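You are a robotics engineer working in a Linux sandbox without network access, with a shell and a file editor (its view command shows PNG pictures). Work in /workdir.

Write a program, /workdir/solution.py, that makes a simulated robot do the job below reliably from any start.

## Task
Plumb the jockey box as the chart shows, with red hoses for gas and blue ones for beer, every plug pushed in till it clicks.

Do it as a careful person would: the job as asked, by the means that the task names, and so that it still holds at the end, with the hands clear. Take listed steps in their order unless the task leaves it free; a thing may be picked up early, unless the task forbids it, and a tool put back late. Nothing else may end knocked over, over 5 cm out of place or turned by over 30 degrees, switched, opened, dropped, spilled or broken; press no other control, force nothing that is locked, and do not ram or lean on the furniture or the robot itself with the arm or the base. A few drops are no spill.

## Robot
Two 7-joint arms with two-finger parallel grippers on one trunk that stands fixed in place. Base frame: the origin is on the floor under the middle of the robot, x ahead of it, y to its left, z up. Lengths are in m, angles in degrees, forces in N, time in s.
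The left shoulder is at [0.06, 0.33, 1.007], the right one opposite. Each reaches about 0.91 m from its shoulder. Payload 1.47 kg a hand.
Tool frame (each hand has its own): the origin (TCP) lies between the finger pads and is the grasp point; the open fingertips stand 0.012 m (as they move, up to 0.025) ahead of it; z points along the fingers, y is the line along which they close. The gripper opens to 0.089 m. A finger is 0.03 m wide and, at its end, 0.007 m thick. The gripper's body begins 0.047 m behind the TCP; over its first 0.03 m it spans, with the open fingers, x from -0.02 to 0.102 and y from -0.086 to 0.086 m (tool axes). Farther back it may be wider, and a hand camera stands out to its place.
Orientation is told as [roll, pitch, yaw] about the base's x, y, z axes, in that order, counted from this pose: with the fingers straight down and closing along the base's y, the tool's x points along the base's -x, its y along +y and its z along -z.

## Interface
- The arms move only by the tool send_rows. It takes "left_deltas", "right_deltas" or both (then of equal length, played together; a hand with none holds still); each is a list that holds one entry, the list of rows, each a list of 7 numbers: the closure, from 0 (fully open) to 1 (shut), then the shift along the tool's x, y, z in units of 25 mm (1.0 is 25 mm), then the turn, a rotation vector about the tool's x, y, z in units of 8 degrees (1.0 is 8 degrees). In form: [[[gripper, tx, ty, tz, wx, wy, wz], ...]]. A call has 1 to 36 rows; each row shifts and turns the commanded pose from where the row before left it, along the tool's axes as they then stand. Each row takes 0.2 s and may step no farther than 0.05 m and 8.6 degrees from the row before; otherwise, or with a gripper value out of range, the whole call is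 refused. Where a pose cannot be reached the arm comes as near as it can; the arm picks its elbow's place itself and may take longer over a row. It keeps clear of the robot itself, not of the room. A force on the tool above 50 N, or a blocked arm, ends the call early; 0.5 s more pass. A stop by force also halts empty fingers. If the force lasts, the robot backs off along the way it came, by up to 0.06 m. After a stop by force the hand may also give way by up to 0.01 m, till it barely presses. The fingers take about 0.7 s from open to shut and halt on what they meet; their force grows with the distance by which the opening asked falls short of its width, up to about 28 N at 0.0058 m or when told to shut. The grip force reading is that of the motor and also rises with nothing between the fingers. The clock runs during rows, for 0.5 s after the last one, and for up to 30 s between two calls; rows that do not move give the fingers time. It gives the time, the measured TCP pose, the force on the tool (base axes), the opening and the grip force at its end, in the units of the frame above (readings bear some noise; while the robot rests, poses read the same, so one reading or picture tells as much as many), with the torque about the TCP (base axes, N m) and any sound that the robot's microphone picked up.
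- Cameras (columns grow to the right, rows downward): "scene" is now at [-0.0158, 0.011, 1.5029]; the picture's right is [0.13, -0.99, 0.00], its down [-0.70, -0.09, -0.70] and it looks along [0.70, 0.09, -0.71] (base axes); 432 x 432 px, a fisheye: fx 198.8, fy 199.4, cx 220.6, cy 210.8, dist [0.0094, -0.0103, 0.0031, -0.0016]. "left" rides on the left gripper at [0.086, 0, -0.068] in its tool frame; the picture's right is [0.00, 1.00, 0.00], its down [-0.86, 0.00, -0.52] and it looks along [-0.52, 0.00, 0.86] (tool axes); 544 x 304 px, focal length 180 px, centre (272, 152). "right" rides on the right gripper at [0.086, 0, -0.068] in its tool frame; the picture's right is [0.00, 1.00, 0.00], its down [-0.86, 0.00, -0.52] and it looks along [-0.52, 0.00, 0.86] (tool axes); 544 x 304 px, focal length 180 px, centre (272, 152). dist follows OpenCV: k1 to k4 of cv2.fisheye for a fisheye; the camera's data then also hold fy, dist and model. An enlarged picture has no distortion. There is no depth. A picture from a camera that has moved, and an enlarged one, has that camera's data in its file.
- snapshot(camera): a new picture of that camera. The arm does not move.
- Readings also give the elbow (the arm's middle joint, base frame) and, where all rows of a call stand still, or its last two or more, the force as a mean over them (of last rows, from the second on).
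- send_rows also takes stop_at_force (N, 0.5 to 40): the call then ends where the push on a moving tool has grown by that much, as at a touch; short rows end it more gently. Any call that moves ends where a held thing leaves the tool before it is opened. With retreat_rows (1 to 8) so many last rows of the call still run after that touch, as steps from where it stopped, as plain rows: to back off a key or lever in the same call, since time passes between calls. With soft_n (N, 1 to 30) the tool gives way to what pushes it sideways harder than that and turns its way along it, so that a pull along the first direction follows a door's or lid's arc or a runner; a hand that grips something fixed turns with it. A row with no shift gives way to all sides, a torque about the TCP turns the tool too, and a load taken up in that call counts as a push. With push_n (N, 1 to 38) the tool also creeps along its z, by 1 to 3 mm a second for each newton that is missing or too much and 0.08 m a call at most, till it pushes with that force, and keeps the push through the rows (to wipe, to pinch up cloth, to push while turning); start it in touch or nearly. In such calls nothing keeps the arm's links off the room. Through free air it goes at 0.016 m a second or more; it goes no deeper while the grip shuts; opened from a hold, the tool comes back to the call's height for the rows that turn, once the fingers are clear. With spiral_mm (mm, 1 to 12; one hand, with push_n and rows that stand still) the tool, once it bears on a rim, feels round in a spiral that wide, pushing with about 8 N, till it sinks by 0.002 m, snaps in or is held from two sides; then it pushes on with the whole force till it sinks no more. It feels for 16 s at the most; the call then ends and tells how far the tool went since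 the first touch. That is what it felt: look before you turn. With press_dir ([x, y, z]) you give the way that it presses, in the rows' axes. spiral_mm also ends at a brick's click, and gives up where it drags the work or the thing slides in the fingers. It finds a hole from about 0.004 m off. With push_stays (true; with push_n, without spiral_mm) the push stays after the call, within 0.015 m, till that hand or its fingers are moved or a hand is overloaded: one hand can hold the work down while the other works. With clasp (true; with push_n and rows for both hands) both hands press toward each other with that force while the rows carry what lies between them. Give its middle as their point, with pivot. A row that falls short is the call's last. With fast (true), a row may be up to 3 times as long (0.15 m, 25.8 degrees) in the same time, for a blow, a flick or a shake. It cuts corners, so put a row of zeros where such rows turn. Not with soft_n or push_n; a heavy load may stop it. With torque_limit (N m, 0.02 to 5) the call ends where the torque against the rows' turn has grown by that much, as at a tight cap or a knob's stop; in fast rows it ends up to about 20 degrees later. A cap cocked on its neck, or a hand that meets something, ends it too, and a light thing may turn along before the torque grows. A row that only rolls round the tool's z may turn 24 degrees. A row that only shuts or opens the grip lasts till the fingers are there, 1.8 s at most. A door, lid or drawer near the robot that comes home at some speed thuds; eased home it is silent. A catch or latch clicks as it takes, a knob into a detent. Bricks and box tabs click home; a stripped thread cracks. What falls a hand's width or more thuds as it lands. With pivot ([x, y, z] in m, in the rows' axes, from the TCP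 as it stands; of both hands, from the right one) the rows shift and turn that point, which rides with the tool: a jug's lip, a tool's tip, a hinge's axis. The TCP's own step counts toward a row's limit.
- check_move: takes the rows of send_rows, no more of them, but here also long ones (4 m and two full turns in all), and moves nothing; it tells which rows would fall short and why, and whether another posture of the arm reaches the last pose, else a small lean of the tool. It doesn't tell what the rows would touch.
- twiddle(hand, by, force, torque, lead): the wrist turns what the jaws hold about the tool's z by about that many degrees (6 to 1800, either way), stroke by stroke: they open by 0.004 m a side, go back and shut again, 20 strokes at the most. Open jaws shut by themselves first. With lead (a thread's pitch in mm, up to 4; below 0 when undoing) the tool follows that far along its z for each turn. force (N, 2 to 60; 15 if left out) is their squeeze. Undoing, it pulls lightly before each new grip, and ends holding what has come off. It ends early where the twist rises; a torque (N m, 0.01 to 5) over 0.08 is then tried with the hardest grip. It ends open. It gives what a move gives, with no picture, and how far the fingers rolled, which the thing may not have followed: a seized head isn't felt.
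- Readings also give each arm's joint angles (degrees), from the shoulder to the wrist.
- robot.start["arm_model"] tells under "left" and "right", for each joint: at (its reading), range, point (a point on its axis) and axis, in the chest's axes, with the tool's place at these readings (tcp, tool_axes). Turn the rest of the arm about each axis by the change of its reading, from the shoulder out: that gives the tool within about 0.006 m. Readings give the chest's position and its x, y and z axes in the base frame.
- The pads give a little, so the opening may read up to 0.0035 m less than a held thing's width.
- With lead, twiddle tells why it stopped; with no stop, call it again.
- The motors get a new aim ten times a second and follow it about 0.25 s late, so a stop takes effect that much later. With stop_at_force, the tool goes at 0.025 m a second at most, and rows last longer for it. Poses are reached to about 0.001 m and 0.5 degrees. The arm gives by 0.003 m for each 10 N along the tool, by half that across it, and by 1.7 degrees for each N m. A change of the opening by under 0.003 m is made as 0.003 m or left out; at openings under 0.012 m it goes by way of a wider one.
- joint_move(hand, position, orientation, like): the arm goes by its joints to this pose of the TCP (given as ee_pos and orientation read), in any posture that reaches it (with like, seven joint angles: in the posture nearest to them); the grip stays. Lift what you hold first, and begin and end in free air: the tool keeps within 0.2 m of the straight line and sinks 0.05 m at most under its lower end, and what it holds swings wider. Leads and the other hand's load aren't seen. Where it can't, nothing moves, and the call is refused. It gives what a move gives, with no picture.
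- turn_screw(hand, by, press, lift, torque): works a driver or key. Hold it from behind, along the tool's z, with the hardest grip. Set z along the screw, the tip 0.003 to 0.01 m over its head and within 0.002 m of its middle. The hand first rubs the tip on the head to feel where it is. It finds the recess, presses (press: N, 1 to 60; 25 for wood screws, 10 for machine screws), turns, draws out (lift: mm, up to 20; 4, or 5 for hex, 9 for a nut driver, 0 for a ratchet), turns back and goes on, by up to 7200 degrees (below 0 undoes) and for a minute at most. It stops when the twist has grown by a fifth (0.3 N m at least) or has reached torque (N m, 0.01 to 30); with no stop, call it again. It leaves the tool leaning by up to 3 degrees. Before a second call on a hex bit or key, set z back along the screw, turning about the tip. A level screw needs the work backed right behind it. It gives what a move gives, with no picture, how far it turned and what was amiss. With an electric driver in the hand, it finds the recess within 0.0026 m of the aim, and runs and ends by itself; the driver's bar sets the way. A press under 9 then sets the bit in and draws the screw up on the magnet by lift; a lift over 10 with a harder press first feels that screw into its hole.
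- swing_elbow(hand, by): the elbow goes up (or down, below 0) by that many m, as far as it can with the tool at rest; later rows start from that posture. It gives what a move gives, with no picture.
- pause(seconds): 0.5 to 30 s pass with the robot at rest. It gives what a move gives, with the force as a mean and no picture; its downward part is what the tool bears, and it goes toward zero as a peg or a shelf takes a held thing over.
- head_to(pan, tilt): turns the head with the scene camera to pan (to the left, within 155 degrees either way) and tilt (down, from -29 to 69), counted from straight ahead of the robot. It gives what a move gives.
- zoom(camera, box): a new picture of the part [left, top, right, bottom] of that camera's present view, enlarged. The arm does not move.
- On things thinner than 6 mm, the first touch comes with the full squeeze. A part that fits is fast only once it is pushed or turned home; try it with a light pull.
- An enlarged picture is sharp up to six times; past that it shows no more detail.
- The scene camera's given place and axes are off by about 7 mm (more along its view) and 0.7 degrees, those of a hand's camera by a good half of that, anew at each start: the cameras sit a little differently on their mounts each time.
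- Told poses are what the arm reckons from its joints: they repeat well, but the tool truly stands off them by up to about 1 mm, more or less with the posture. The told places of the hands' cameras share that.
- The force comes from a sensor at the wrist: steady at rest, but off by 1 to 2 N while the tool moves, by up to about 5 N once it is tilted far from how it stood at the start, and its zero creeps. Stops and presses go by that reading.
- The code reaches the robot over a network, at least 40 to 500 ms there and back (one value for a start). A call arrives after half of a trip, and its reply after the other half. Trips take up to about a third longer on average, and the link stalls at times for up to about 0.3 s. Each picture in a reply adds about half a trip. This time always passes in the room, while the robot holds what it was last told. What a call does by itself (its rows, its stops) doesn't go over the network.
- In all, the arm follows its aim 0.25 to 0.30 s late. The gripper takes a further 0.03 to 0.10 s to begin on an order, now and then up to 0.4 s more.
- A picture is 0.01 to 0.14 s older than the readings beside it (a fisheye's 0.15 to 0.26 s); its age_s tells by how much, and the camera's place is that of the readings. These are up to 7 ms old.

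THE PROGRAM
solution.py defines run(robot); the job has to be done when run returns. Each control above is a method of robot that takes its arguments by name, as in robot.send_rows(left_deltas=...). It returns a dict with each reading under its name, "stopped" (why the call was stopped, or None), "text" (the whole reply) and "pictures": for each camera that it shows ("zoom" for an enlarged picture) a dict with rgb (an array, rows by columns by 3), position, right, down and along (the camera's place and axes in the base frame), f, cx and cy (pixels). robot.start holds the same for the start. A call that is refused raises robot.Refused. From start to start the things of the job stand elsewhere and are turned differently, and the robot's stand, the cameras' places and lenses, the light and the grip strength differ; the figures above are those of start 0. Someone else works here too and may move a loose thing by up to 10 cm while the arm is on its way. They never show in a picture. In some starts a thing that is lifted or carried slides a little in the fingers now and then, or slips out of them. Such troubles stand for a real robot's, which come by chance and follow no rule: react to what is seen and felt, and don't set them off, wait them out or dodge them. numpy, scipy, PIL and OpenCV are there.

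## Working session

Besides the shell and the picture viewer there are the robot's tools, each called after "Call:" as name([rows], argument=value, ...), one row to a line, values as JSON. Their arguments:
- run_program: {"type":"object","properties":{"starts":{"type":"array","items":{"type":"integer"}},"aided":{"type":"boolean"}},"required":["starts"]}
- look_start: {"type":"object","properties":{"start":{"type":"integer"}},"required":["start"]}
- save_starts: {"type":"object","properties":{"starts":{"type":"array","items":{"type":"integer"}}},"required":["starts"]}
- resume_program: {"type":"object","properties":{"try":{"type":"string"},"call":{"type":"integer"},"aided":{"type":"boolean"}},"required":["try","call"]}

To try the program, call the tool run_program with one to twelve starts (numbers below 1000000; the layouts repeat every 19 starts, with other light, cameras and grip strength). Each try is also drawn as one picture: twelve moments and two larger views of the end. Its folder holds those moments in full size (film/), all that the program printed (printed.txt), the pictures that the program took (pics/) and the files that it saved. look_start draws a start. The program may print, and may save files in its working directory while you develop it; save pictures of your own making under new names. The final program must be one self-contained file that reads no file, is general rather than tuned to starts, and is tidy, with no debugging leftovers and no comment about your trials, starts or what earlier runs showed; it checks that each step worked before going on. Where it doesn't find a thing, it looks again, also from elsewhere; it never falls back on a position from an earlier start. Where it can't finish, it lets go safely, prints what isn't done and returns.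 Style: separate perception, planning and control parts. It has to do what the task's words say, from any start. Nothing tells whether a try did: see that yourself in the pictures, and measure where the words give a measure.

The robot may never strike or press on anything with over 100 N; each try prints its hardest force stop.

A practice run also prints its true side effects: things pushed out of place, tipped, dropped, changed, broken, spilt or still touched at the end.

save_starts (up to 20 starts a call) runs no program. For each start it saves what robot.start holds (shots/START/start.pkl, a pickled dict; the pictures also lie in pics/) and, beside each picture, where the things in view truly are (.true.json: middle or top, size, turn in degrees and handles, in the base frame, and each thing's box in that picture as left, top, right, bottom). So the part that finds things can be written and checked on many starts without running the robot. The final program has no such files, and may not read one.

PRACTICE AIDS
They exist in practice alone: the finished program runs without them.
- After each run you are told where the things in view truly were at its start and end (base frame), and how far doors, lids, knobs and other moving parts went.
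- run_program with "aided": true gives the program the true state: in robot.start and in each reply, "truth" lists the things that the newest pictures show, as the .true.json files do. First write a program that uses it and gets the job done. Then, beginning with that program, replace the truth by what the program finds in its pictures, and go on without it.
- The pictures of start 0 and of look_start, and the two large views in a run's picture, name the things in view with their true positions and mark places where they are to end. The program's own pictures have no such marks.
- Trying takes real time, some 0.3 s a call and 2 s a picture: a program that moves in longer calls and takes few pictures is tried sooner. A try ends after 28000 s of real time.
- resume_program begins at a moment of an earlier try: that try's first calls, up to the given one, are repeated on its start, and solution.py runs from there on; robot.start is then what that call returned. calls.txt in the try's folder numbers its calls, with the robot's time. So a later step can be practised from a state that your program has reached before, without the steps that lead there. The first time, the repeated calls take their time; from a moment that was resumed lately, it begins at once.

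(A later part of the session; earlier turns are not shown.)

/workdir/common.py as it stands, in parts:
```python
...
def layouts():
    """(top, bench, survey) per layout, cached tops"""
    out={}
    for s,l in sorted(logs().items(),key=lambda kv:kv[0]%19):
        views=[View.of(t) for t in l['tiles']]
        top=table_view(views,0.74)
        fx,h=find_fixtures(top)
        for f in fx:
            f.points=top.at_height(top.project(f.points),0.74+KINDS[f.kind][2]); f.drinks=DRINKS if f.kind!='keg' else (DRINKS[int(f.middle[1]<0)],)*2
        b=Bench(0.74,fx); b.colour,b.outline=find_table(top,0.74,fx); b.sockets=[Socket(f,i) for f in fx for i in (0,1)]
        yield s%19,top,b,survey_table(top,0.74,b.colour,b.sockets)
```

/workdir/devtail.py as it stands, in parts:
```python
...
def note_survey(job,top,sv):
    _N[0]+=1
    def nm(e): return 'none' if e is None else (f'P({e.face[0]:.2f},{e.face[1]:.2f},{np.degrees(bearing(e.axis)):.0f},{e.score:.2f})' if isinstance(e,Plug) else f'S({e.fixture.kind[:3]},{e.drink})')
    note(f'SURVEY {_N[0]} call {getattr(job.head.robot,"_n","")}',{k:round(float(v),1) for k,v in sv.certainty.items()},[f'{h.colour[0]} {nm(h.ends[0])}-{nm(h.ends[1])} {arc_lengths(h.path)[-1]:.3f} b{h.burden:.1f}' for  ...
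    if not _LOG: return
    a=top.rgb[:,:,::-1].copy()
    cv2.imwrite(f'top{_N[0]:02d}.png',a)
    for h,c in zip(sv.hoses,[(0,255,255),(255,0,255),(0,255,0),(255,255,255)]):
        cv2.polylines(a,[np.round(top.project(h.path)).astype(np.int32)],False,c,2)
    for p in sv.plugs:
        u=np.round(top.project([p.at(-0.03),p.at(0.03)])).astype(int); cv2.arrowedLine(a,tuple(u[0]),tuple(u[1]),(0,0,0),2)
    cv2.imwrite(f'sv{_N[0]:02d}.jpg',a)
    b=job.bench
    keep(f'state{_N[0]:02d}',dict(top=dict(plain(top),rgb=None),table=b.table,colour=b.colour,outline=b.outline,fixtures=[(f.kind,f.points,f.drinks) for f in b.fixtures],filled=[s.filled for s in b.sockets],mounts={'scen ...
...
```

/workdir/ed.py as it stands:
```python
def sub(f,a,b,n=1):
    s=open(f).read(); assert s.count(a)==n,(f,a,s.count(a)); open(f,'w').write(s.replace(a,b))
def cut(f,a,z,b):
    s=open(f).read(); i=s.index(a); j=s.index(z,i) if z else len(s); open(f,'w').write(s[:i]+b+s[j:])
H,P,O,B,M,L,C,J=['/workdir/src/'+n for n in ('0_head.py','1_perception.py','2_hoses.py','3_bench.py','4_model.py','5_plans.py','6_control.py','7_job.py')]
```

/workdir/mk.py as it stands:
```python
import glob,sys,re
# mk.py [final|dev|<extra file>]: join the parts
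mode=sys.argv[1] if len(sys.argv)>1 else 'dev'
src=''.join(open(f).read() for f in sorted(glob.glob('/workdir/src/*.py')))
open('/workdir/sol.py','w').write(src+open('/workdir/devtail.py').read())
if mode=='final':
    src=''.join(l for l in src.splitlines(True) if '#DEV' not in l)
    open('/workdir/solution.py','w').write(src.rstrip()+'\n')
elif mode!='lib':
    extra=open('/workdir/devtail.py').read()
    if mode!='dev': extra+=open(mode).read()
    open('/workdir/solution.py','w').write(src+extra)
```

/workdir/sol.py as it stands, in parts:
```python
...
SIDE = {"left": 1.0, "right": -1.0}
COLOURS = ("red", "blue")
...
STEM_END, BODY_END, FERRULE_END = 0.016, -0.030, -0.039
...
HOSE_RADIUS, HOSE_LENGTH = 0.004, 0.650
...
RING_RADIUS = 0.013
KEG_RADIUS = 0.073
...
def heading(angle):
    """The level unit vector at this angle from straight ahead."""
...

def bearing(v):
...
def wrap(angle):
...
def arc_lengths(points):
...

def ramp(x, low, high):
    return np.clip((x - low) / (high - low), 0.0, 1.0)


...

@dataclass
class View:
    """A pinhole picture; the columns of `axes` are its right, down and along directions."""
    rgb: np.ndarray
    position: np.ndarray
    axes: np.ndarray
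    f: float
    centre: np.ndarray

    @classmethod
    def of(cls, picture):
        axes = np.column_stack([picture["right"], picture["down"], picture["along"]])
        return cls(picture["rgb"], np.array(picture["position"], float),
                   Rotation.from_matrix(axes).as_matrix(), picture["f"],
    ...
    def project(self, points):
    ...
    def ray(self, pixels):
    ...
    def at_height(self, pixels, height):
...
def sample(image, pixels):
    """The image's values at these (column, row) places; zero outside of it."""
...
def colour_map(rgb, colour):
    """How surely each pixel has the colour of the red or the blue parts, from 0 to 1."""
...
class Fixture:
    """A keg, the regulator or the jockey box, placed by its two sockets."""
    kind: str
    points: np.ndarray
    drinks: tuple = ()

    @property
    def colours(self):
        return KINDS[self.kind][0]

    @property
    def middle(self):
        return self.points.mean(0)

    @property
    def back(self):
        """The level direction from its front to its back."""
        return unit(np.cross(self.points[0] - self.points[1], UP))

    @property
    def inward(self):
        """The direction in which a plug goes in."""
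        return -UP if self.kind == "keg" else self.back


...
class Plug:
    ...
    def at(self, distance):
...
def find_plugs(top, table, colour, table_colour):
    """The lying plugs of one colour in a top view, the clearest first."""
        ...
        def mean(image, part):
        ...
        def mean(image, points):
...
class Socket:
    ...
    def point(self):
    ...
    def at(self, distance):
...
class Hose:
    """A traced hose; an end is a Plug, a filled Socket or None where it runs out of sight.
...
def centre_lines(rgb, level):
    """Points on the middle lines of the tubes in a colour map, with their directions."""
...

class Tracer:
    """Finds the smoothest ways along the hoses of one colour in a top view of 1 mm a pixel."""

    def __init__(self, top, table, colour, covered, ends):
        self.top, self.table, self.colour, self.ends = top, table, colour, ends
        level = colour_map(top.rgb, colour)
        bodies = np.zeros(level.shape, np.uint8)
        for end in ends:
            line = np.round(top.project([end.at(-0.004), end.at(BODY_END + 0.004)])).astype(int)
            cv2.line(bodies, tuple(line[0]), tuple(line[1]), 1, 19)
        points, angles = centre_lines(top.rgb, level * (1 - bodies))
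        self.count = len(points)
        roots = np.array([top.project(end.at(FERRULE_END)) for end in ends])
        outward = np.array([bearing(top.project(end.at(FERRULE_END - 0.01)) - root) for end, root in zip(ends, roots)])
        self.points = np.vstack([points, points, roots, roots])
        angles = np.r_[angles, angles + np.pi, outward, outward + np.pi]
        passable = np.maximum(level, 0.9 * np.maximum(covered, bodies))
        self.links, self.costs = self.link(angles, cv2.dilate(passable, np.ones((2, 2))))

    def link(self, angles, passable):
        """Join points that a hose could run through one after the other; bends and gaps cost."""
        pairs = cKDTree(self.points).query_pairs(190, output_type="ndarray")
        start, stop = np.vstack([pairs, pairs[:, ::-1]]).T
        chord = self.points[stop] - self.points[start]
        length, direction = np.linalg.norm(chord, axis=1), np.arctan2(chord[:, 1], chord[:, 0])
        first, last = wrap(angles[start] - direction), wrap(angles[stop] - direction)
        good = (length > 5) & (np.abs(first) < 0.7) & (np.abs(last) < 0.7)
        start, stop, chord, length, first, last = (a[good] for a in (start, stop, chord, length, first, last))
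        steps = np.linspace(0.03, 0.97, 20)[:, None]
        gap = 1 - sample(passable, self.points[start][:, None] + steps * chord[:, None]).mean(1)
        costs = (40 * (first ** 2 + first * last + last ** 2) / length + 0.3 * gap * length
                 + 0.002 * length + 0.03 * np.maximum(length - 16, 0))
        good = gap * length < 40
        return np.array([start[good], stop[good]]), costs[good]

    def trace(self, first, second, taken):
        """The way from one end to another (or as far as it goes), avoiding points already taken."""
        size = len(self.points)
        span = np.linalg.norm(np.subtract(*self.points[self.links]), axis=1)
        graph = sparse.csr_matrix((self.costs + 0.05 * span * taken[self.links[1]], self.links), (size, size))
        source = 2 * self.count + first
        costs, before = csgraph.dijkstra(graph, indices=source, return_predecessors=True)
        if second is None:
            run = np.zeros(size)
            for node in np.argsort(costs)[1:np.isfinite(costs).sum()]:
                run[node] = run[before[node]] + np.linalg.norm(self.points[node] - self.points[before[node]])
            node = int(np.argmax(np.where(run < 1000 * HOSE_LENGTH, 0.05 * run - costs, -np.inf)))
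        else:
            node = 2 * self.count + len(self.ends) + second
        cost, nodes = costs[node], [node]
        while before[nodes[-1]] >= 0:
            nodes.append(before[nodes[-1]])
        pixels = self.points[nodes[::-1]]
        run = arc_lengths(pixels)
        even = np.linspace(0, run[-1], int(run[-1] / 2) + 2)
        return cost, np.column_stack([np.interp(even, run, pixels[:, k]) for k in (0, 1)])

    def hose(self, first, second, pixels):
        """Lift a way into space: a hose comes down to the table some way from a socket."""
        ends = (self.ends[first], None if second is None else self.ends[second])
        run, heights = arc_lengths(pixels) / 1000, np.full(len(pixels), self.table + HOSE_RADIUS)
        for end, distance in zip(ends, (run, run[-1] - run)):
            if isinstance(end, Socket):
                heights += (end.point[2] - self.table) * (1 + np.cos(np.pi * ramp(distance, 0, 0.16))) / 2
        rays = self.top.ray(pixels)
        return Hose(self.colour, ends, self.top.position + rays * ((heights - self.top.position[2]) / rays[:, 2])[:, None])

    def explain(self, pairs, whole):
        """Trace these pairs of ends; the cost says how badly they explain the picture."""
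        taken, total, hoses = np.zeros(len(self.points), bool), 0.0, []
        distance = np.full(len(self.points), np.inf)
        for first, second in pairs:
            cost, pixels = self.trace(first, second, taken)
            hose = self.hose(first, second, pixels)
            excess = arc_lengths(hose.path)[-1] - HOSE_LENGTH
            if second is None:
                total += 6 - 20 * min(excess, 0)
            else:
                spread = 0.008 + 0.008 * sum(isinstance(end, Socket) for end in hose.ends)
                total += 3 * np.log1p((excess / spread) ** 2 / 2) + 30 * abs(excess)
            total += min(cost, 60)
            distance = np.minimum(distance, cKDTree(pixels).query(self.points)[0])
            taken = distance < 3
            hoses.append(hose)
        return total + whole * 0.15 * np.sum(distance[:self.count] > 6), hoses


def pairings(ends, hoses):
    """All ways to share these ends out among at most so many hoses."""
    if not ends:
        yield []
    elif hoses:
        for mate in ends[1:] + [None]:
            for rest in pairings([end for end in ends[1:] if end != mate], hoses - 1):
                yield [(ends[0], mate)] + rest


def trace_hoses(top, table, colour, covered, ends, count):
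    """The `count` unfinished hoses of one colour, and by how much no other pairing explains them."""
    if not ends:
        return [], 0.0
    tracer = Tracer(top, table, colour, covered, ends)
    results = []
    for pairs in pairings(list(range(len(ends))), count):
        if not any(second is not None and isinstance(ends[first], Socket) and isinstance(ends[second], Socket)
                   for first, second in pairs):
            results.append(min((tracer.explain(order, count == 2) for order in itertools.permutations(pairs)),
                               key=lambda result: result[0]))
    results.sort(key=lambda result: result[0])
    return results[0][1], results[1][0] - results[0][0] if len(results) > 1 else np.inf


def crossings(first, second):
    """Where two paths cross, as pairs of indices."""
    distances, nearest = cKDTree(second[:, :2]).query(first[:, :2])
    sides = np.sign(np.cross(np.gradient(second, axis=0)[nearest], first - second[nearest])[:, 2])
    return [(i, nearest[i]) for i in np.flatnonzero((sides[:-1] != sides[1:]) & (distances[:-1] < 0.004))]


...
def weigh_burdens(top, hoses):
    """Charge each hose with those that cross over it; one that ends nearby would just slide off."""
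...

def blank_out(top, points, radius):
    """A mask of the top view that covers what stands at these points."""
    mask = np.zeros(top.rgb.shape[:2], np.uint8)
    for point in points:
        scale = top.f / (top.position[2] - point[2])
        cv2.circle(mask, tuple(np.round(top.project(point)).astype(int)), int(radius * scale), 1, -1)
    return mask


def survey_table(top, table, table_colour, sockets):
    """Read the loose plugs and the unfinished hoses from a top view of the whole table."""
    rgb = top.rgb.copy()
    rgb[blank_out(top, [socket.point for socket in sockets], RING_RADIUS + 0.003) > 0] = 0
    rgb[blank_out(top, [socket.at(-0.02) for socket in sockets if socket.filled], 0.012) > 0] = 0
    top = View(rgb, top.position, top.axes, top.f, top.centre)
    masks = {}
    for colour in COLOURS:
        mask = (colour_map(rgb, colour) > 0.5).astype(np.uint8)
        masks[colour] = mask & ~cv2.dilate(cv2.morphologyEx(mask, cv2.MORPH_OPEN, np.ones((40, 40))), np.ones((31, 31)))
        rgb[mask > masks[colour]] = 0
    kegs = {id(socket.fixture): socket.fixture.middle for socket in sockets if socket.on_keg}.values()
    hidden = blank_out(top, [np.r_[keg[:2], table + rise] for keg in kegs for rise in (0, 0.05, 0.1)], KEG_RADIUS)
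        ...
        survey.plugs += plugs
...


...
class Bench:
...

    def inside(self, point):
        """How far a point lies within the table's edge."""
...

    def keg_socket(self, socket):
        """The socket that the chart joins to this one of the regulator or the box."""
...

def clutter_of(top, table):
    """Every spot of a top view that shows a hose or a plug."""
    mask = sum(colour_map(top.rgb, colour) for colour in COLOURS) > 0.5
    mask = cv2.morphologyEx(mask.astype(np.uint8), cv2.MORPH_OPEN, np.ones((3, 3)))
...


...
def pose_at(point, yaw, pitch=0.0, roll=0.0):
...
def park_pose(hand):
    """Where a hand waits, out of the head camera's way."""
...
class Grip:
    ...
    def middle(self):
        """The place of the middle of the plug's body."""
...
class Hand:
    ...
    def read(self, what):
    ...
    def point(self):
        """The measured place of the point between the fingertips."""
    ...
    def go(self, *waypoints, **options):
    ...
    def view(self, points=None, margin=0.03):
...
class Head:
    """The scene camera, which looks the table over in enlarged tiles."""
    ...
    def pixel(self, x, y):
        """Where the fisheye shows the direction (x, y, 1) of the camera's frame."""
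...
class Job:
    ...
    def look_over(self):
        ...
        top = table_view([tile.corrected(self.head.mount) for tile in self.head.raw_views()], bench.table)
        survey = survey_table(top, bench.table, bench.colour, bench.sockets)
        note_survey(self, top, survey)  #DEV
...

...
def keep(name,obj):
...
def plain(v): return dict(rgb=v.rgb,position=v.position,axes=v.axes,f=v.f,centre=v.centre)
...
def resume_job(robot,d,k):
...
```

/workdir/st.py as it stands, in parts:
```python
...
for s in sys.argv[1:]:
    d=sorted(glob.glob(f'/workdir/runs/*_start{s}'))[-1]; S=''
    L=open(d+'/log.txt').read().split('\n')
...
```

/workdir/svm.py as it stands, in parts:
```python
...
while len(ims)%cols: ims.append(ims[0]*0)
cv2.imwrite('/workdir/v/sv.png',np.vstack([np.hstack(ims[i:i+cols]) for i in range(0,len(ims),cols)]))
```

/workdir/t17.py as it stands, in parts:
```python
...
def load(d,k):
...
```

View /workdir/v/sc.png

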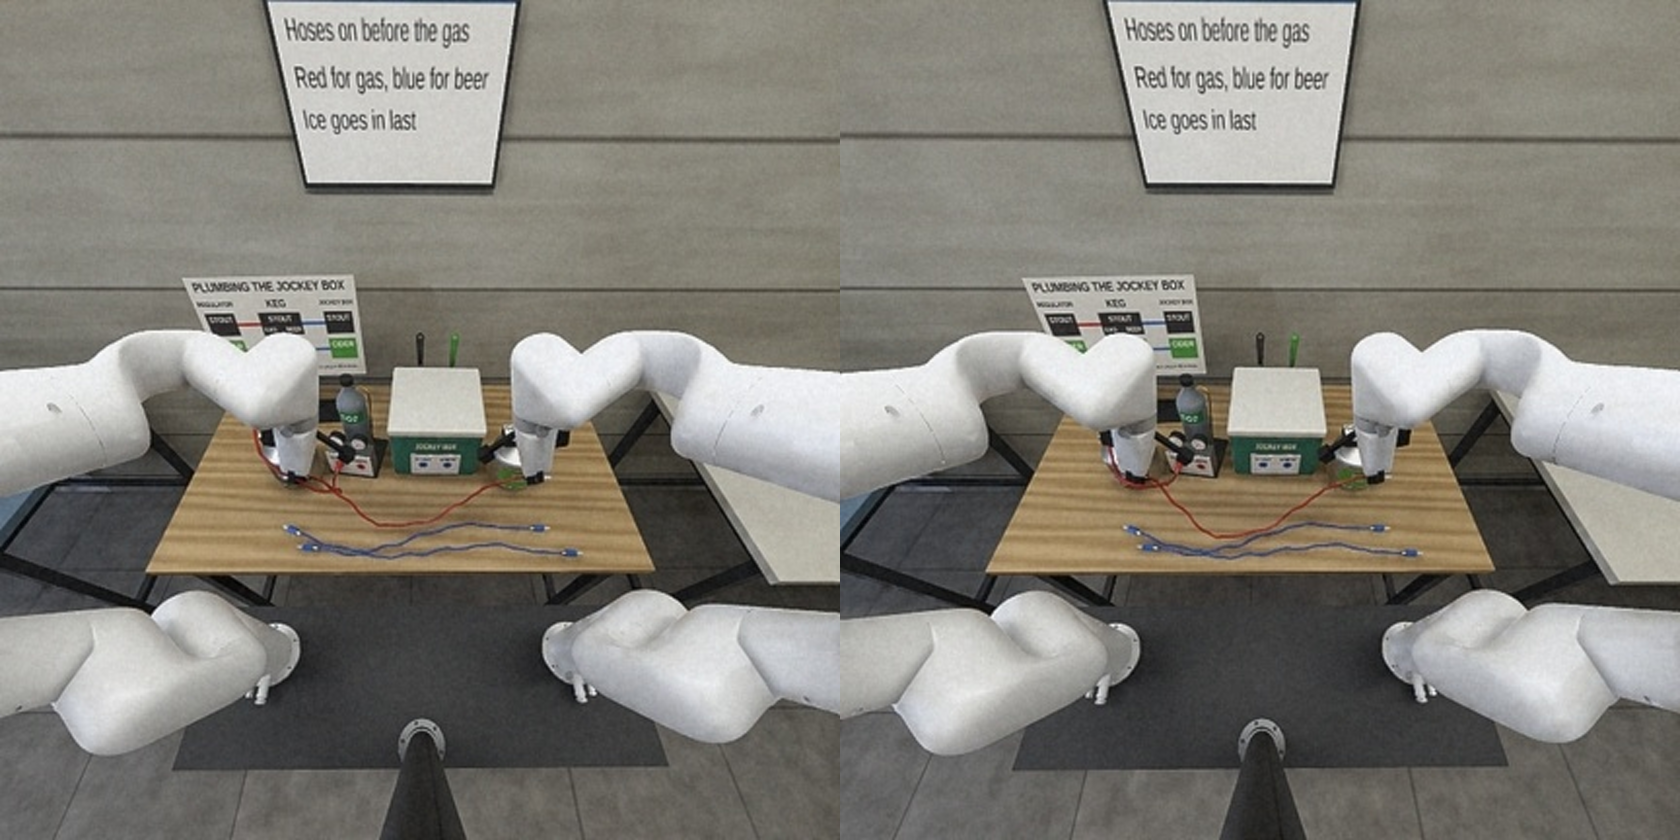

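```bash
cd /workdir && grep -n -A9 -m1 'does not lie' runs/023_start89/log.txt | cut -c1-330; cat > sg.py <<'E'
from sol import *
import sys,glob,pickle
ims=[]
for a in sys.argv[1:]:
    s,ks=a.split(':'); d=sorted(glob.glob(f'/workdir/runs/*_start{s}'))[-1]
    for k in ks.split(','):
        r=pickle.load(open(f'{d}/sight{int(k):02d}.pkl','rb')); v=View(**r['view']); im=v.rgb[:,:,::-1].copy()
        p=r['pose']; u=np.round(v.project([p[:3],p[:3]+0.035*heading(p[3])])).astype(int); cv2.arrowedLine(im,tuple(u[0]),tuple(u[1]),(0,255,0),1)
        cv2.putText(im,f'{s}:{k}',(5,25),0,0.8,(0,255,255),2); ims.append(im)
cols=min(3,len(ims))
while len(ims)%cols: ims.append(ims[0]*0)
cv2.imwrite('/workdir/v/sg.png',np.vstack([np.hstack(ims[i:i+cols]) for i in range(0,len(ims),cols)]))
E
grep -n 'sight.* none' runs/023_start89/log.txt runs/023_start93/log.txt; python sg.py 89:11,13 93:25
```

```text
278:TROUBLE the blue hose does not lie where it was seen
279-   scene12 call 349
280-   t701.3 r [0.3885, -0.5069, 0.7524] [9.8, -24.0, -92.8] F[0.0, -0.6, -0.4] T[0.04, 0.02, 0.0] w0.0267 q[15, 3, -42, 155, -79, 15, -40]  
281-   t705.4 r [0.3768, -0.4743, 0.8242] [10.3, -23.4, -93.5] F[0.1, -0.7, -0.5] T[0.04, 0.03, -0.01] w0.0267 q[19, -23, -37, 161, -63, 38, -54] {'stop_at_force': 8} 
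282-   t709.7 r [0.2016, -0.5504, 1.1316] [0.1, 0.0, -44.9] F[0.3, -0.7, 0.3] T[0.11, 0.08, -0.02] w0.0267 q[29, -63, -34, 115, -34, 119, -141]  
283-   t712.0 l [0.327, 0.1626, 0.7994] [0.1, -15.9, 94.6] F[0.3, -0.1, 0.1] T[0.01, 0.05, 0.03] w0.0316 q[16, -6, 24, 149, -12, 48, -37]  
284-   t716.1 l [0.3286, 0.1406, 0.8769] [0.0, -15.9, 94.6] F[0.6, 0.1, -0.4] T[0.0, 0.08, 0.03] w0.0316 q[18, -13, 24, 141, -6, 63, -41] {'stop_at_force': 8} 
285-   t721.3 l [0.1987, 0.5505, 1.1299] [-0.1, 0.0, 45.0] F[0.4, -0.3, -0.1] T[0.03, 0.05, 0.0] w0.0316 q[27, -63, -33, 116, -34, 118, -142]  
286-SURVEY 6 call 369 {'red': 0.0, 'blue': inf} ['b P(0.33,0.18,95,0.97)-P(0.39,-0.52,-91,0.97) 0.649 b0.0']
287-PLAN R b(0.39,-0.50,-91,r9) o27 -> box-stout@-0 & L b(0.33,0.16,95) o32 -> keg-stout@150
runs/023_start89/log.txt:277:   sight09 none
runs/023_start89/log.txt:304:   sight11 none
runs/023_start89/log.txt:318:   sight12 none
runs/023_start93/log.txt:542:   sight23 noneTraceback (most recent call last):
  File "/workdir/sg.py", line 7, in <module>
    r=pickle.load(open(f'{d}/sight{int(k):02d}.pkl','rb')); v=View(**r['view']); im=v.rgb[:,:,::-1].copy()
                  ~~~~^^^^^^^^^^^^^^^^^^^^^^^^^^^^^^^^^^^
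FileNotFoundError: [Errno 2] No such file or directory: '/workdir/runs/023_start93/sight25.pkl'
```

View /workdir/v/sg.png

```text
The path /workdir/v/sg.png does not exist. Please provide a valid path.
```

```bash
cd /workdir && python sg.py 89:9,12 93:23; sed -n '305,312p' runs/023_start89/log.txt | cut -c1-330; grep -n -E "6[0-9] N|above 50" runs/023_start89/log.txt | head -2 | cut -c1-400
```

```text
TROUBLE the blue hose does not lie where it was seen
   scene13 call 388
   t774.6 r [0.3899, -0.507, 0.7536] [9.8, -24.2, -94.3] F[0.2, -0.9, -0.2] T[0.09, 0.07, -0.01] w0.0267 q[15, 3, -42, 155, -77, 16, -40]  
   t778.8 r [0.3786, -0.4733, 0.8249] [9.8, -23.6, -94.4] F[-0.1, -0.8, -0.5] T[0.07, 0.02, 0.01] w0.0267 q[20, -22, -37, 161, -62, 39, -54] {'stop_at_force': 8} 
   t782.5 r [0.2673, -0.5177, 1.0662] [-8.8, -11.6, -65.9] F[-4.2, -3.9, 7.2] T[0.56, -0.42, 0.08] w0.0267 q[23, -54, -29, 132, -37, 101, -113]  ['stops so far: 1, the hardest at 63 N', 'stopped in row 13 (right hand): the force on the tool passed its limit at 63 N (the readings are from after the stop); the commanded pose is no
   t785.4 l [0.3275, 0.1608, 0.7987] [0.1, -15.7, 94.6] F[0.3, -0.3, -0.3] T[0.05, 0.03, 0.01] w0.0316 q[16, -6, 24, 149, -12, 48, -37]  ['stops so far: 1, the hardest at 63 N']
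   t789.6 l [0.3287, 0.1401, 0.8762] [0.0, -16.0, 94.6] F[0.4, 0.5, -0.7] T[-0.05, 0.06, 0.02] w0.0316 q[18, -13, 24, 141, -7, 63, -41] {'stop_at_force': 8} ['stops so far: 1, the hardest at 63 N']
   t794.8 l [0.2004, 0.5503, 1.1294] [0.0, 0.1, 45.2] F[0.3, -0.3, 0.5] T[0.0, 0.03, -0.01] w0.0316 q[28, -63, -34, 116, -34, 118, -141]  ['stops so far: 1, the hardest at 63 N']
309:   t782.5 r [0.2673, -0.5177, 1.0662] [-8.8, -11.6, -65.9] F[-4.2, -3.9, 7.2] T[0.56, -0.42, 0.08] w0.0267 q[23, -54, -29, 132, -37, 101, -113]  ['stops so far: 1, the hardest at 63 N', 'stopped in row 13 (right hand): the force on the tool passed its limit at 63 N (the readings are from after the stop); the commanded pose is now the measured one']
310:   t785.4 l [0.3275, 0.1608, 0.7987] [0.1, -15.7, 94.6] F[0.3, -0.3, -0.3] T[0.05, 0.03, 0.01] w0.0316 q[16, -6, 24, 149, -12, 48, -37]  ['stops so far: 1, the hardest at 63 N']
```

View /workdir/v/sg.png

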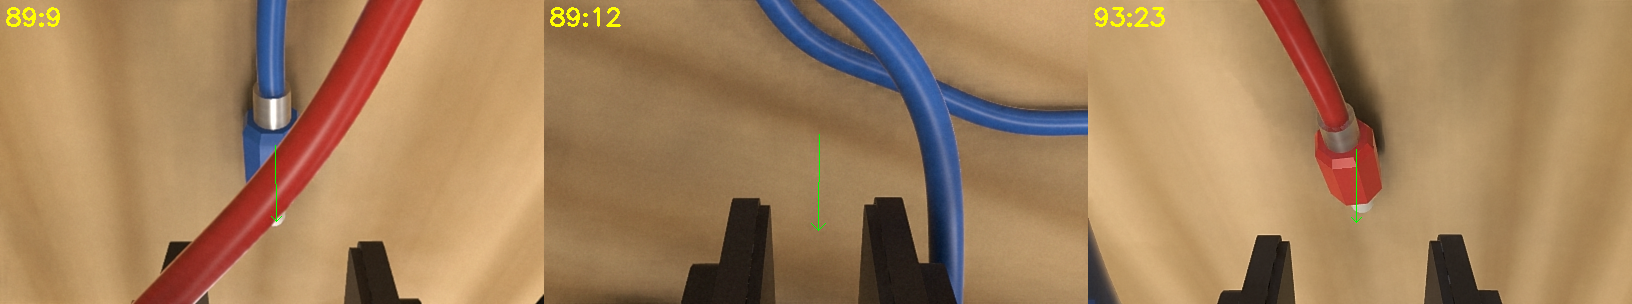

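```bash
cd /workdir && cp -r src src_v2 && python - <<'E'
from ed import *
cut(O,'class Tracer:','def pairings(','''class Tracer:
    """Finds the smoothest ways along the hoses of one colour in a top view of 1 mm a pixel."""

    def __init__(self, top, table, colour, covered, ends):
        self.top, self.table, self.colour, self.ends = top, table, colour, ends
        level = colour_map(top.rgb, colour)
        bodies = np.zeros(level.shape, np.uint8)
        for end in ends:
            line = np.round(top.project([end.at(-0.004), end.at(BODY_END + 0.004)])).astype(int)
            cv2.line(bodies, tuple(line[0]), tuple(line[1]), 1, 19)
        points, angles = centre_lines(top.rgb, level * (1 - bodies))
        self.count = len(points)
        roots = np.array([top.project(end.at(FERRULE_END)) for end in ends])
        outward = np.array([bearing(top.project(end.at(FERRULE_END - 0.01)) - root) for end, root in zip(ends, roots)])
        self.points = np.vstack([points, points, roots, roots])
        angles = np.r_[angles, angles + np.pi, outward, outward + np.pi]
        passable = np.maximum(level, 0.9 * np.maximum(covered, bodies))
        self.links, self.costs = self.link(angles, cv2.dilate(passable, np.ones((2, 2))))
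        self.unexplained = np.full(len(self.points), np.inf)

    def link(self, angles, passable):
        """Join points that a hose could run through one after the other; bends and gaps cost."""
        pairs = cKDTree(self.points).query_pairs(190, output_type="ndarray")
        start, stop = np.vstack([pairs, pairs[:, ::-1]]).T
        chord = self.points[stop] - self.points[start]
        length, direction = np.linalg.norm(chord, axis=1), np.arctan2(chord[:, 1], chord[:, 0])
        first, last = wrap(angles[start] - direction), wrap(angles[stop] - direction)
        good = (length > 5) & (np.abs(first) < 0.7) & (np.abs(last) < 0.7)
        start, stop, chord, length, first, last = (a[good] for a in (start, stop, chord, length, first, last))
        steps = np.linspace(0.03, 0.97, 20)[:, None]
        gap = 1 - sample(passable, self.points[start][:, None] + steps * chord[:, None]).mean(1)
        costs = (40 * (first ** 2 + first * last + last ** 2) / length + 0.3 * gap * length
                 + 0.002 * length + 0.03 * np.maximum(length - 16, 0))
        good = gap * length < 40
        return np.array([start[good], stop[good]]), costs[good]

    def search(self, first, taken):
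        """The cost of the best way from an end to each point, and the point before it on that way."""
        size = len(self.points)
        span = np.linalg.norm(np.subtract(*self.points[self.links]), axis=1)
        graph = sparse.csr_matrix((self.costs + 0.05 * span * taken[self.links[1]], self.links), (size, size))
        return csgraph.dijkstra(graph, indices=2 * self.count + first, return_predecessors=True)

    def way(self, node, before):
        nodes = [node]
        while before[nodes[-1]] >= 0:
            nodes.append(before[nodes[-1]])
        return resampled(self.points[nodes[::-1]], 2)

    def trace(self, first, second, taken):
        """The way from one end to another (or as far as it goes), avoiding points already taken."""
        costs, before = self.search(first, taken)
        if second is None:
            run = np.zeros(len(costs))
            for node in np.argsort(costs)[1:np.isfinite(costs).sum()]:
                run[node] = run[before[node]] + np.linalg.norm(self.points[node] - self.points[before[node]])
            node = int(np.argmax(np.where(run < 1000 * HOSE_LENGTH, 0.05 * run - costs, -np.inf)))
        else:
            node = 2 * self.count + len(self.ends) + second
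        return costs[node], self.way(node, before)

    def finished(self, panel, keg):
        """The course of a finished hose; later ways keep off it."""
        costs, before = self.search(self.ends.index(panel), self.unexplained < 3)
        away = np.linalg.norm(self.points - self.top.project(keg.at(-0.07)), axis=1)
        pixels = self.way(int(np.argmin(costs + 0.12 * away)), before)
        self.unexplained = np.minimum(self.unexplained, cKDTree(pixels).query(self.points)[0])
        return hanging_course(self.top, pixels, panel, keg, self.table)

    def hose(self, first, second, pixels):
        """Lift a way into space: a hose comes down to the table some way from a socket."""
        ends = (self.ends[first], None if second is None else self.ends[second])
        run, heights = arc_lengths(pixels) / 1000, np.full(len(pixels), self.table + HOSE_RADIUS)
        for end, distance in zip(ends, (run, run[-1] - run)):
            if isinstance(end, Socket):
                heights += (end.point[2] - self.table) * (1 + np.cos(np.pi * ramp(distance, 0, 0.16))) / 2
        rays = self.top.ray(pixels)
        return Hose(self.colour, ends, self.top.position + rays * ((heights - self.top.position[2]) / rays[:, 2])[:, None])

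    def explain(self, pairs, whole):
        """Trace these pairs of ends; the cost says how badly they explain the picture."""
        distance, total, hoses = self.unexplained, 0.0, []
        for first, second in pairs:
            cost, pixels = self.trace(first, second, distance < 3)
            hose = self.hose(first, second, pixels)
            excess = arc_lengths(hose.path)[-1] - HOSE_LENGTH
            if second is None:
                total += 6 - 20 * min(excess, 0)
            else:
                spread = 0.008 + 0.008 * sum(isinstance(end, Socket) for end in hose.ends)
                total += 3 * np.log1p((excess / spread) ** 2 / 2) + 30 * abs(excess)
            total += min(cost, 60)
            distance = np.minimum(distance, cKDTree(pixels).query(self.points)[0])
            hoses.append(hose)
        return total + whole * 0.15 * np.sum(distance[:self.count] > 6), hoses

    def unfinished(self, ends, count):
        """The `count` hoses that best join up these ends."""
        results = [self.explain(order, count == 2)
                   for pairs in pairings([self.ends.index(end) for end in ends], count)
                   if not any(second is not None and isinstance(self.ends[first], Socket) and isinstance(self.ends[second], Socket)
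                              for first, second in pairs)
                   for order in itertools.permutations(pairs)]
        return min(results, key=lambda result: result[0])[1] if results else []


def hanging_course(top, pixels, panel, keg, table):
    """The course of a hose that hangs by its weight between two sockets and shows along these pixels."""
    link, floor = 0.025, table + HOSE_RADIUS
    first, last = ([socket.at(FERRULE_END + run) for run in (link, 0)] for socket in (panel, keg))
    seen = resampled(pixels, 20)
    low = top.at_height(pixels[min(100, len(pixels) - 1)], floor)
    guess = np.array([first[1], low, (low + keg.at(-0.17)) / 2, keg.at(-0.09), last[1]])
    guess = resampled(guess, arc_lengths(guess)[-1] / (HOSE_LENGTH / link - 0.5))

    def errors(inner):
        nodes = np.vstack([first, inner.reshape(-1, 3), last[::-1]])
        line, heights = top.project(nodes[1:-1]), nodes[:, 2] - floor
        steps, offsets = np.diff(line, axis=0), seen[:, None] - line[:-1]
        share = np.clip(np.sum(offsets * steps, -1) / (np.sum(steps ** 2, -1) + 1e-9), 0, 1)
        misses = np.linalg.norm(offsets - share[..., None] * steps, axis=-1).min(1)
        return np.concatenate([20 * (np.linalg.norm(np.diff(nodes, axis=0), axis=1) - link), 3.5 * np.diff(nodes, 2, axis=0).ravel(),
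                               np.sqrt(link * (np.abs(heights) + 0.01)), 10 * np.minimum(heights, 0), 0.002 * misses])

    inner = optimize.least_squares(errors, guess[1:-1].ravel(), max_nfev=60).x
    return resampled(np.vstack([first[1], inner.reshape(-1, 3), last[1]]), 0.004)


''')
cut(O,'def trace_hoses(','def crossings(','')
sub(H,'''def ramp(''','''def resampled(points, step):
    """Points along this line, evenly spaced by at most `step`."""
    run = arc_lengths(points)
    even = np.linspace(0, run[-1], int(run[-1] / step) + 2)
    return np.column_stack([np.interp(even, run, column) for column in np.transpose(points)])


def ramp(''')
cut(O,'@dataclass\nclass Survey:','def blank_out(','''@dataclass
class Survey:
    """Loose plugs, unfinished hoses, points on the finished ones and every spot that a hose covers."""
    plugs: list
    hoses: list
    strands: np.ndarray
    clutter: np.ndarray

    def hose_of(self, end):
        return next((hose for hose in self.hoses if any(end is other for other in hose.ends)), None)


''')
cut(O,'def survey_table(',None,'''def survey_table(top, bench):
    """Read the loose plugs and the hoses from a top view of the whole table."""
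    table, rgb = bench.table, top.rgb.copy()
    rgb[blank_out(top, [socket.point for socket in bench.sockets], RING_RADIUS + 0.003) > 0] = 0
    rgb[blank_out(top, [socket.at(-0.02) for socket in bench.sockets if socket.filled], 0.012) > 0] = 0
    top = View(rgb, top.position, top.axes, top.f, top.centre)
    masks = {}
    for colour in COLOURS:
        mask = (colour_map(rgb, colour) > 0.5).astype(np.uint8)
        masks[colour] = mask & ~cv2.dilate(cv2.morphologyEx(mask, cv2.MORPH_OPEN, np.ones((40, 40))), np.ones((31, 31)))
        rgb[mask > masks[colour]] = 0
    hidden = blank_out(top, [np.r_[keg.middle[:2], table + rise] for keg in bench.kegs for rise in (0, 0.05, 0.1)], KEG_RADIUS)
    plugs, hoses, strands = [], [], np.zeros((0, 3))
    for colour, other in zip(COLOURS, COLOURS[::-1]):
        panels = [socket for socket in bench.sockets if socket.filled and socket.colour == colour and not socket.on_keg]
        done = [panel for panel in panels if bench.keg_socket(panel).filled]
        loose = [plug for plug in find_plugs(top, table, colour, bench.colour)
                 if plug.score > 0.76 and all(np.linalg.norm(plug.at(BODY_END / 2) - top.at_height(top.project(socket.at(-0.02)), table)) > 0.025
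                                              for socket in bench.sockets if socket.filled)][:4 - len(panels) - len(done)]
        if not panels + loose:
            continue
        tracer = Tracer(top, table, colour, np.maximum(hidden, cv2.dilate(masks[other], np.ones((5, 5)))), panels + loose)
        strands = np.vstack([strands] + [tracer.finished(panel, bench.keg_socket(panel)) for panel in done])
        hoses += tracer.unfinished([end for end in tracer.ends if end not in done], 2 - len(done))
        plugs += loose
    weigh_burdens(top, hoses)
    spots = np.argwhere((masks["red"] | masks["blue"])[::2, ::2])[:, ::-1] * 2
    spots = spots[cKDTree(top.project(strands)).query(spots)[0] > 11]
    return Survey(plugs, hoses, strands, np.vstack([top.at_height(spots, table + HOSE_RADIUS), strands]))
''')
sub(B,'''    def inside(self''','''    @property
    def kegs(self):
        return [fixture for fixture in self.fixtures if fixture.kind == "keg"]

    def inside(self''')
cut(B,'\n\ndef clutter_of(',None,'')
sub(J,'survey_table(top, bench.table, bench.colour, bench.sockets)','survey_table(top, bench)')
sub('common.py','survey_table(top,0.74,b.colour,b.sockets)','survey_table(top,b)')
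sub('devtail.py',"{k:round(float(v),1) for k,v in sv.certainty.items()}","{}")
sub('devtail.py',"    for p in sv.plugs:\n","    for p in sv.strands: cv2.circle(a,tuple(np.round(top.project([p[0],p[1],job.bench.table])).astype(int)),2,(0,0,0) if p[2]-job.bench.table<0.045 else (0,140,255),-1)\n    for p in sv.plugs:\n")
E
python mk.py lib; cat > t18.py <<'E'
from t17 import *
import sys,time,pickle
ims=[]
for a in sys.argv[1:]:
    s,k=a.split(':'); d=sorted(glob.glob(f'/workdir/runs/*_start{s}'))[-1]
    b,top=load(d,int(k)); t0=time.time(); sv=survey_table(top,b); print(a,round(time.time()-t0,1),[round(arc_lengths(h.path)[-1],3) for h in sv.hoses],sv.strands[:,2].max(initial=0).round(3))
    im=top.rgb[:,:,::-1].copy()
    for p in sv.strands:
        cv2.circle(im,tuple(np.round(top.project(p)).astype(int)),2,(255,255,255),-1)
        cv2.circle(im,tuple(np.round(top.project([p[0],p[1],b.table])).astype(int)),2,(0,0,0) if p[2]-b.table<0.045 else (0,140,255),-1)
    for h,c in zip(sv.hoses,[(0,255,255),(255,0,255),(0,255,0),(255,255,255)]): cv2.polylines(im,[np.round(top.project(h.path)).astype(np.int32)],False,c,2)
    im=cv2.resize(im[60:840,150:1550],(840,468),interpolation=cv2.INTER_AREA); cv2.putText(im,a,(5,25),0,0.8,(0,255,255),2); ims.append(im)
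    pickle.dump(sv.strands,open(f'/tmp/str{s}_{k}.pkl','wb'))
if len(ims)%2: ims.append(ims[0]*0)
cv2.imwrite('v/sv.png',np.vstack([np.hstack(ims[i:i+2]) for i in range(0,len(ims),2)]))
E
python t18.py 78:4 83:4 89:5 93:14
```

```text
78:4 1.8 [np.float64(0.65)] 0.964
83:4 1.8 [np.float64(0.648)] 0.969
89:5 1.9 [np.float64(0.648)] 0.982
93:14 1.6 [np.float64(0.648), np.float64(0.648)] 0.956
```

View /workdir/v/sv.png

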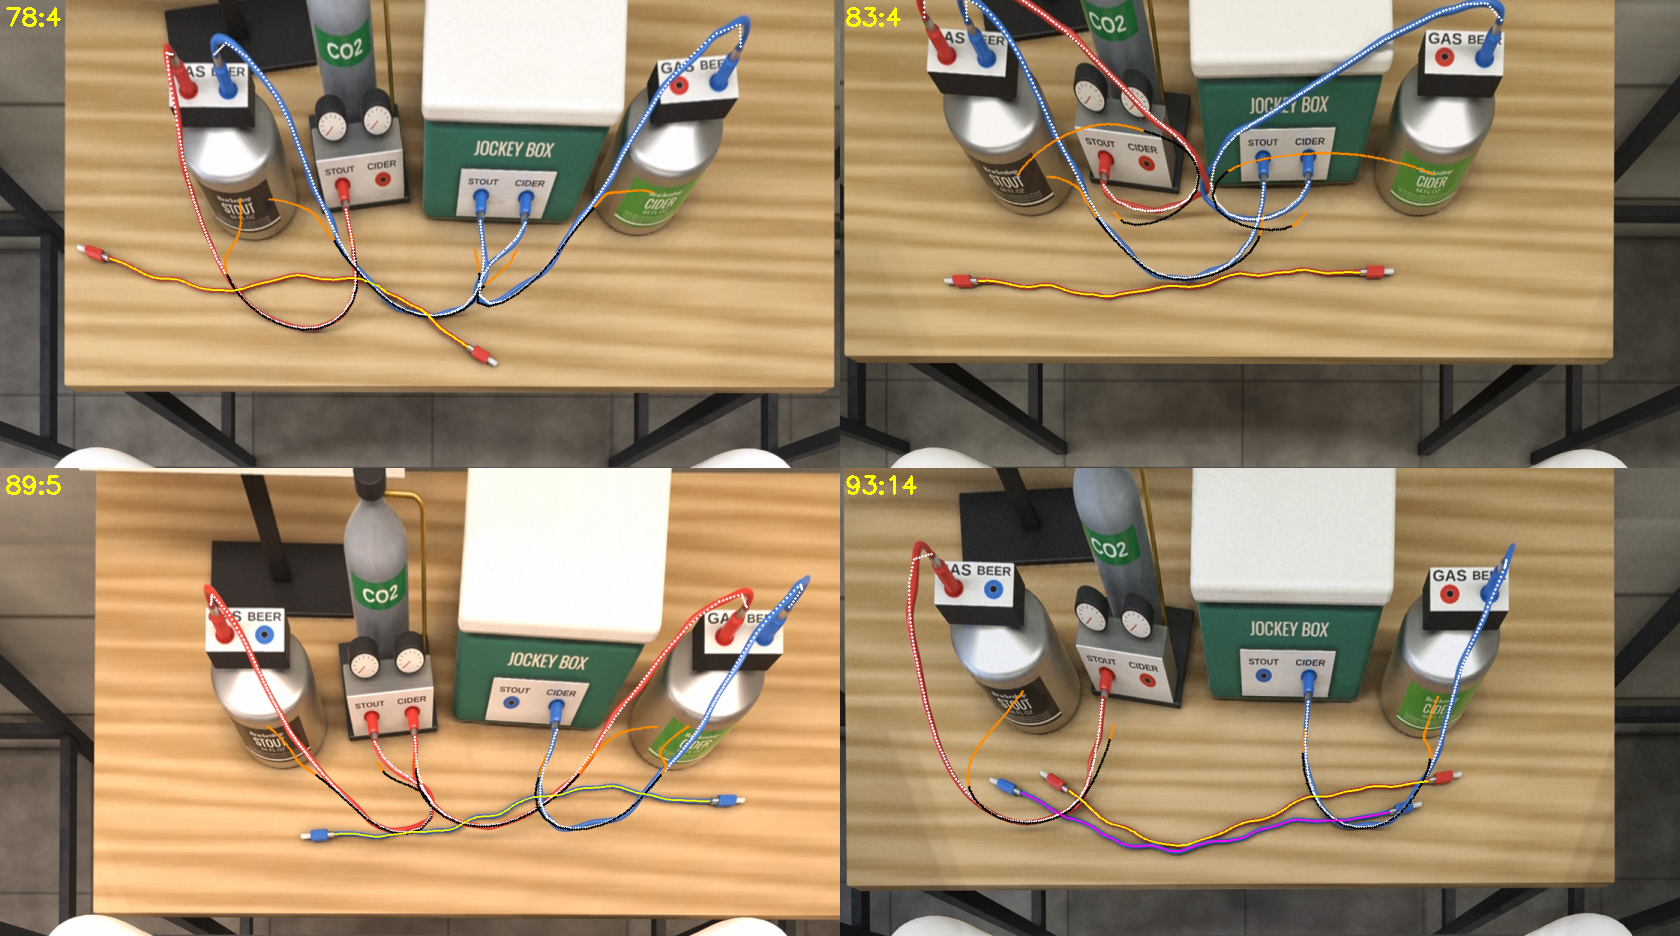

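```bash
cd /workdir && cat > x1.py <<'E'

def run(robot):
    job=resume_job(robot,'023_start89',5); b=job.bench
    views=[]
    for n,h in job.hands.items():
        s=SIDE[n]
        for pose in (pose_at([0.25,0.62*s,0.98],np.radians(120)*s,np.radians(60)),):
            h.go(pose); views.append(plain(h.view()))
            h.go(park_pose(n))
    keep('side',views)
E
python mk.py x1.py
```

```text
(no output)
```

Call:
resume_program(try="runs/023_start89", call=328)

```text
start 89: the program crashed; ended at 654 s after 0 calls; force stops 0; side effects: none; picture: runs/026_start89/film.png
truly, at the start (base frame, m): blue hose middle [0.288, -0.192, 0.744]; blue hose plug middle [0.265, 0.153, 0.748], turned -178.0 degrees; blue hose plug middle [0.308, -0.537, 0.748], turned -180.0 degrees; red hose middle [0.334, 0.018, 0.744]; red hose plug middle [0.329, 0.364, 0.748], turned 174.0 degrees; red hose plug middle [0.34, -0.328, 0.748], turned 142.0 degrees; blue hose middle [0.383, -0.17, 0.744]; blue hose plug middle [0.36, 0.175, 0.748], turned 52.0 degrees; blue hose plug middle [0.391, -0.513, 0.748], turned 127.0 degrees; red hose middle [0.413, -0.13, 0.746]; red hose plug middle [0.401, 0.208, 0.748], turned -156.0 degrees; red hose plug middle [0.339, -0.464, 0.748], turned 170.0 degrees; twin gas regulator middle [0.576, 0.053, 0.873], turned -83.0 degrees; small stout keg middle [0.515, 0.23, 0.823], turned -90.0 degrees; jockey box middle [0.68, -0.188, 0.874], turned -94.0 degrees
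truly, at the end (base frame, m): blue hose middle [0.384, -0.295, 0.91]; blue hose plug middle [0.496, -0.211, 0.8], turned -72.0 degrees; blue hose plug middle [0.515, -0.451, 0.917], turned -120.0 degrees; red hose middle [0.381, 0.105, 0.885]; red hose plug middle [0.515, 0.256, 0.917], turned -60.0 degrees; red hose plug middle [0.483, 0.074, 0.792], turned -106.0 degrees; blue hose middle [0.372, -0.172, 0.744]; blue hose plug middle [0.328, 0.169, 0.748], turned 61.0 degrees; blue hose plug middle [0.388, -0.513, 0.748], turned 114.0 degrees; red hose middle [0.403, -0.182, 0.857]; red hose plug middle [0.49, 0.011, 0.792], turned 96.0 degrees; red hose plug middle [0.515, -0.399, 0.917], turned -105.0 degrees
Traceback (most recent call last):
  File "solution.py", line 1858, in run
    job=resume_job(robot,'023_start89',5); b=job.bench
  File "solution.py", line 1851, in resume_job
    job.head=Head(robot); job.misses=[]
             ~~~~^^^^^^^
  File "solution.py", line 1476, in __init__
    self.robot, self.lens = robot, robot.start["pictures"]["scene"]
                                   ~~~~~~~~~~~~~~~~~~~~~~~^^^^^^^^^
KeyError: 'scene'
```

```bash
cd /workdir && python - <<'E'
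from ed import *
sub('devtail.py',"job.head=Head(robot); job.misses=[]","job.misses=[]\n    robot.start.setdefault('pictures',{})['scene']=robot.snapshot(camera='scene')['pictures']['scene']; job.head=Head(robot)")
E
python mk.py x1.py; cat > t19.py <<'E'
from t17 import *
import sol,re,sys
src=open('sol.py').read()
i=src.index('def hanging_course'); j=src.index('def pairings'); fn=src[i:j]
b,top=load('runs/023_start89',5)
calls=[]
orig=sol.hanging_course
def spy(*a): calls.append(a); return orig(*a)
sol.hanging_course=spy; survey_table(top,b)
print('truth red short [0.381, 0.105, 0.885] red long [0.403, -0.182, 0.857] blue short [0.384, -0.295, 0.91]')
for k,w in ((3.5,0.002),(7,0.004),(10,0.006),(15,0.01),(25,0.015),(50,0.03)):
    ns=dict(vars(sol)); exec(fn.replace('3.5 * np.diff',f'{k} * np.diff').replace('0.002 * misses',f'{w} * misses').replace('20 * (np.linalg',f'{6*k} * (np.linalg').replace('max_nfev=60','max_nfev=150'),ns)
    cs=[ns['hanging_course'](*a) for a in calls]
    print(k,[(c.mean(0).round(3).tolist(),round(c[:,2].max(),3)) for c in cs])
E
python t19.py
```

```text
truth red short [0.381, 0.105, 0.885] red long [0.403, -0.182, 0.857] blue short [0.384, -0.295, 0.91]
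3.5 [([0.418, 0.119, 0.808], np.float64(0.966)), ([0.426, -0.196, 0.808], np.float64(0.96)), ([0.423, -0.338, 0.821], np.float64(0.983))]
7 [([0.377, 0.105, 0.891], np.float64(0.998)), ([0.414, -0.191, 0.833], np.float64(0.973)), ([0.41, -0.325, 0.849], np.float64(0.997))]
10 [([0.374, 0.106, 0.901], np.float64(1.0)), ([0.399, -0.186, 0.866], np.float64(0.984)), ([0.381, -0.295, 0.913], np.float64(1.015))]
15 [([0.373, 0.106, 0.905], np.float64(1.0)), ([0.393, -0.181, 0.878], np.float64(0.984)), ([0.38, -0.295, 0.915], np.float64(1.015))]
25 [([0.372, 0.106, 0.907], np.float64(1.0)), ([0.392, -0.181, 0.881], np.float64(0.984)), ([0.38, -0.294, 0.916], np.float64(1.016))]
50 [([0.372, 0.106, 0.908], np.float64(1.001)), ([0.391, -0.18, 0.882], np.float64(0.984)), ([0.38, -0.294, 0.916], np.float64(1.016))]
```

Call:
resume_program(try="runs/023_start89", call=328)

```text
start 89: the program ran to its end; ended at 673 s after 9 calls; force stops 0; side effects: none; picture: runs/027_start89/film.png
truly, at the start (base frame, m): blue hose middle [0.288, -0.192, 0.744]; blue hose plug middle [0.265, 0.153, 0.748], turned -178.0 degrees; blue hose plug middle [0.308, -0.537, 0.748], turned -180.0 degrees; red hose middle [0.334, 0.018, 0.744]; red hose plug middle [0.329, 0.364, 0.748], turned 174.0 degrees; red hose plug middle [0.34, -0.328, 0.748], turned 142.0 degrees; blue hose middle [0.383, -0.17, 0.744]; blue hose plug middle [0.36, 0.175, 0.748], turned 52.0 degrees; blue hose plug middle [0.391, -0.513, 0.748], turned 127.0 degrees; red hose middle [0.413, -0.13, 0.746]; red hose plug middle [0.401, 0.208, 0.748], turned -156.0 degrees; red hose plug middle [0.339, -0.464, 0.748], turned 170.0 degrees; twin gas regulator middle [0.576, 0.053, 0.873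], turned -83.0 degrees; small stout keg middle [0.515, 0.23, 0.823], turned -90.0 degrees; jockey box middle [0.68, -0.188, 0.874], turned -94.0 degrees
truly, at the end (base frame, m): blue hose middle [0.384, -0.295, 0.91]; blue hose plug middle [0.496, -0.211, 0.8], turned -72.0 degrees; blue hose plug middle [0.515, -0.451, 0.917], turned -120.0 degrees; red hose middle [0.381, 0.105, 0.885]; red hose plug middle [0.515, 0.256, 0.917], turned -60.0 degrees; red hose plug middle [0.483, 0.074, 0.792], turned -106.0 degrees; blue hose middle [0.372, -0.172, 0.744]; blue hose plug middle [0.328, 0.169, 0.748], turned 61.0 degrees; blue hose plug middle [0.388, -0.513, 0.748], turned 114.0 degrees; red hose middle [0.403, -0.182, 0.857]; red hose plug middle [0.49, 0.011, 0.792], turned 96.0 degrees; red hose plug middle [0.515, -0.399, 0.917], turned -105.0 degrees
```

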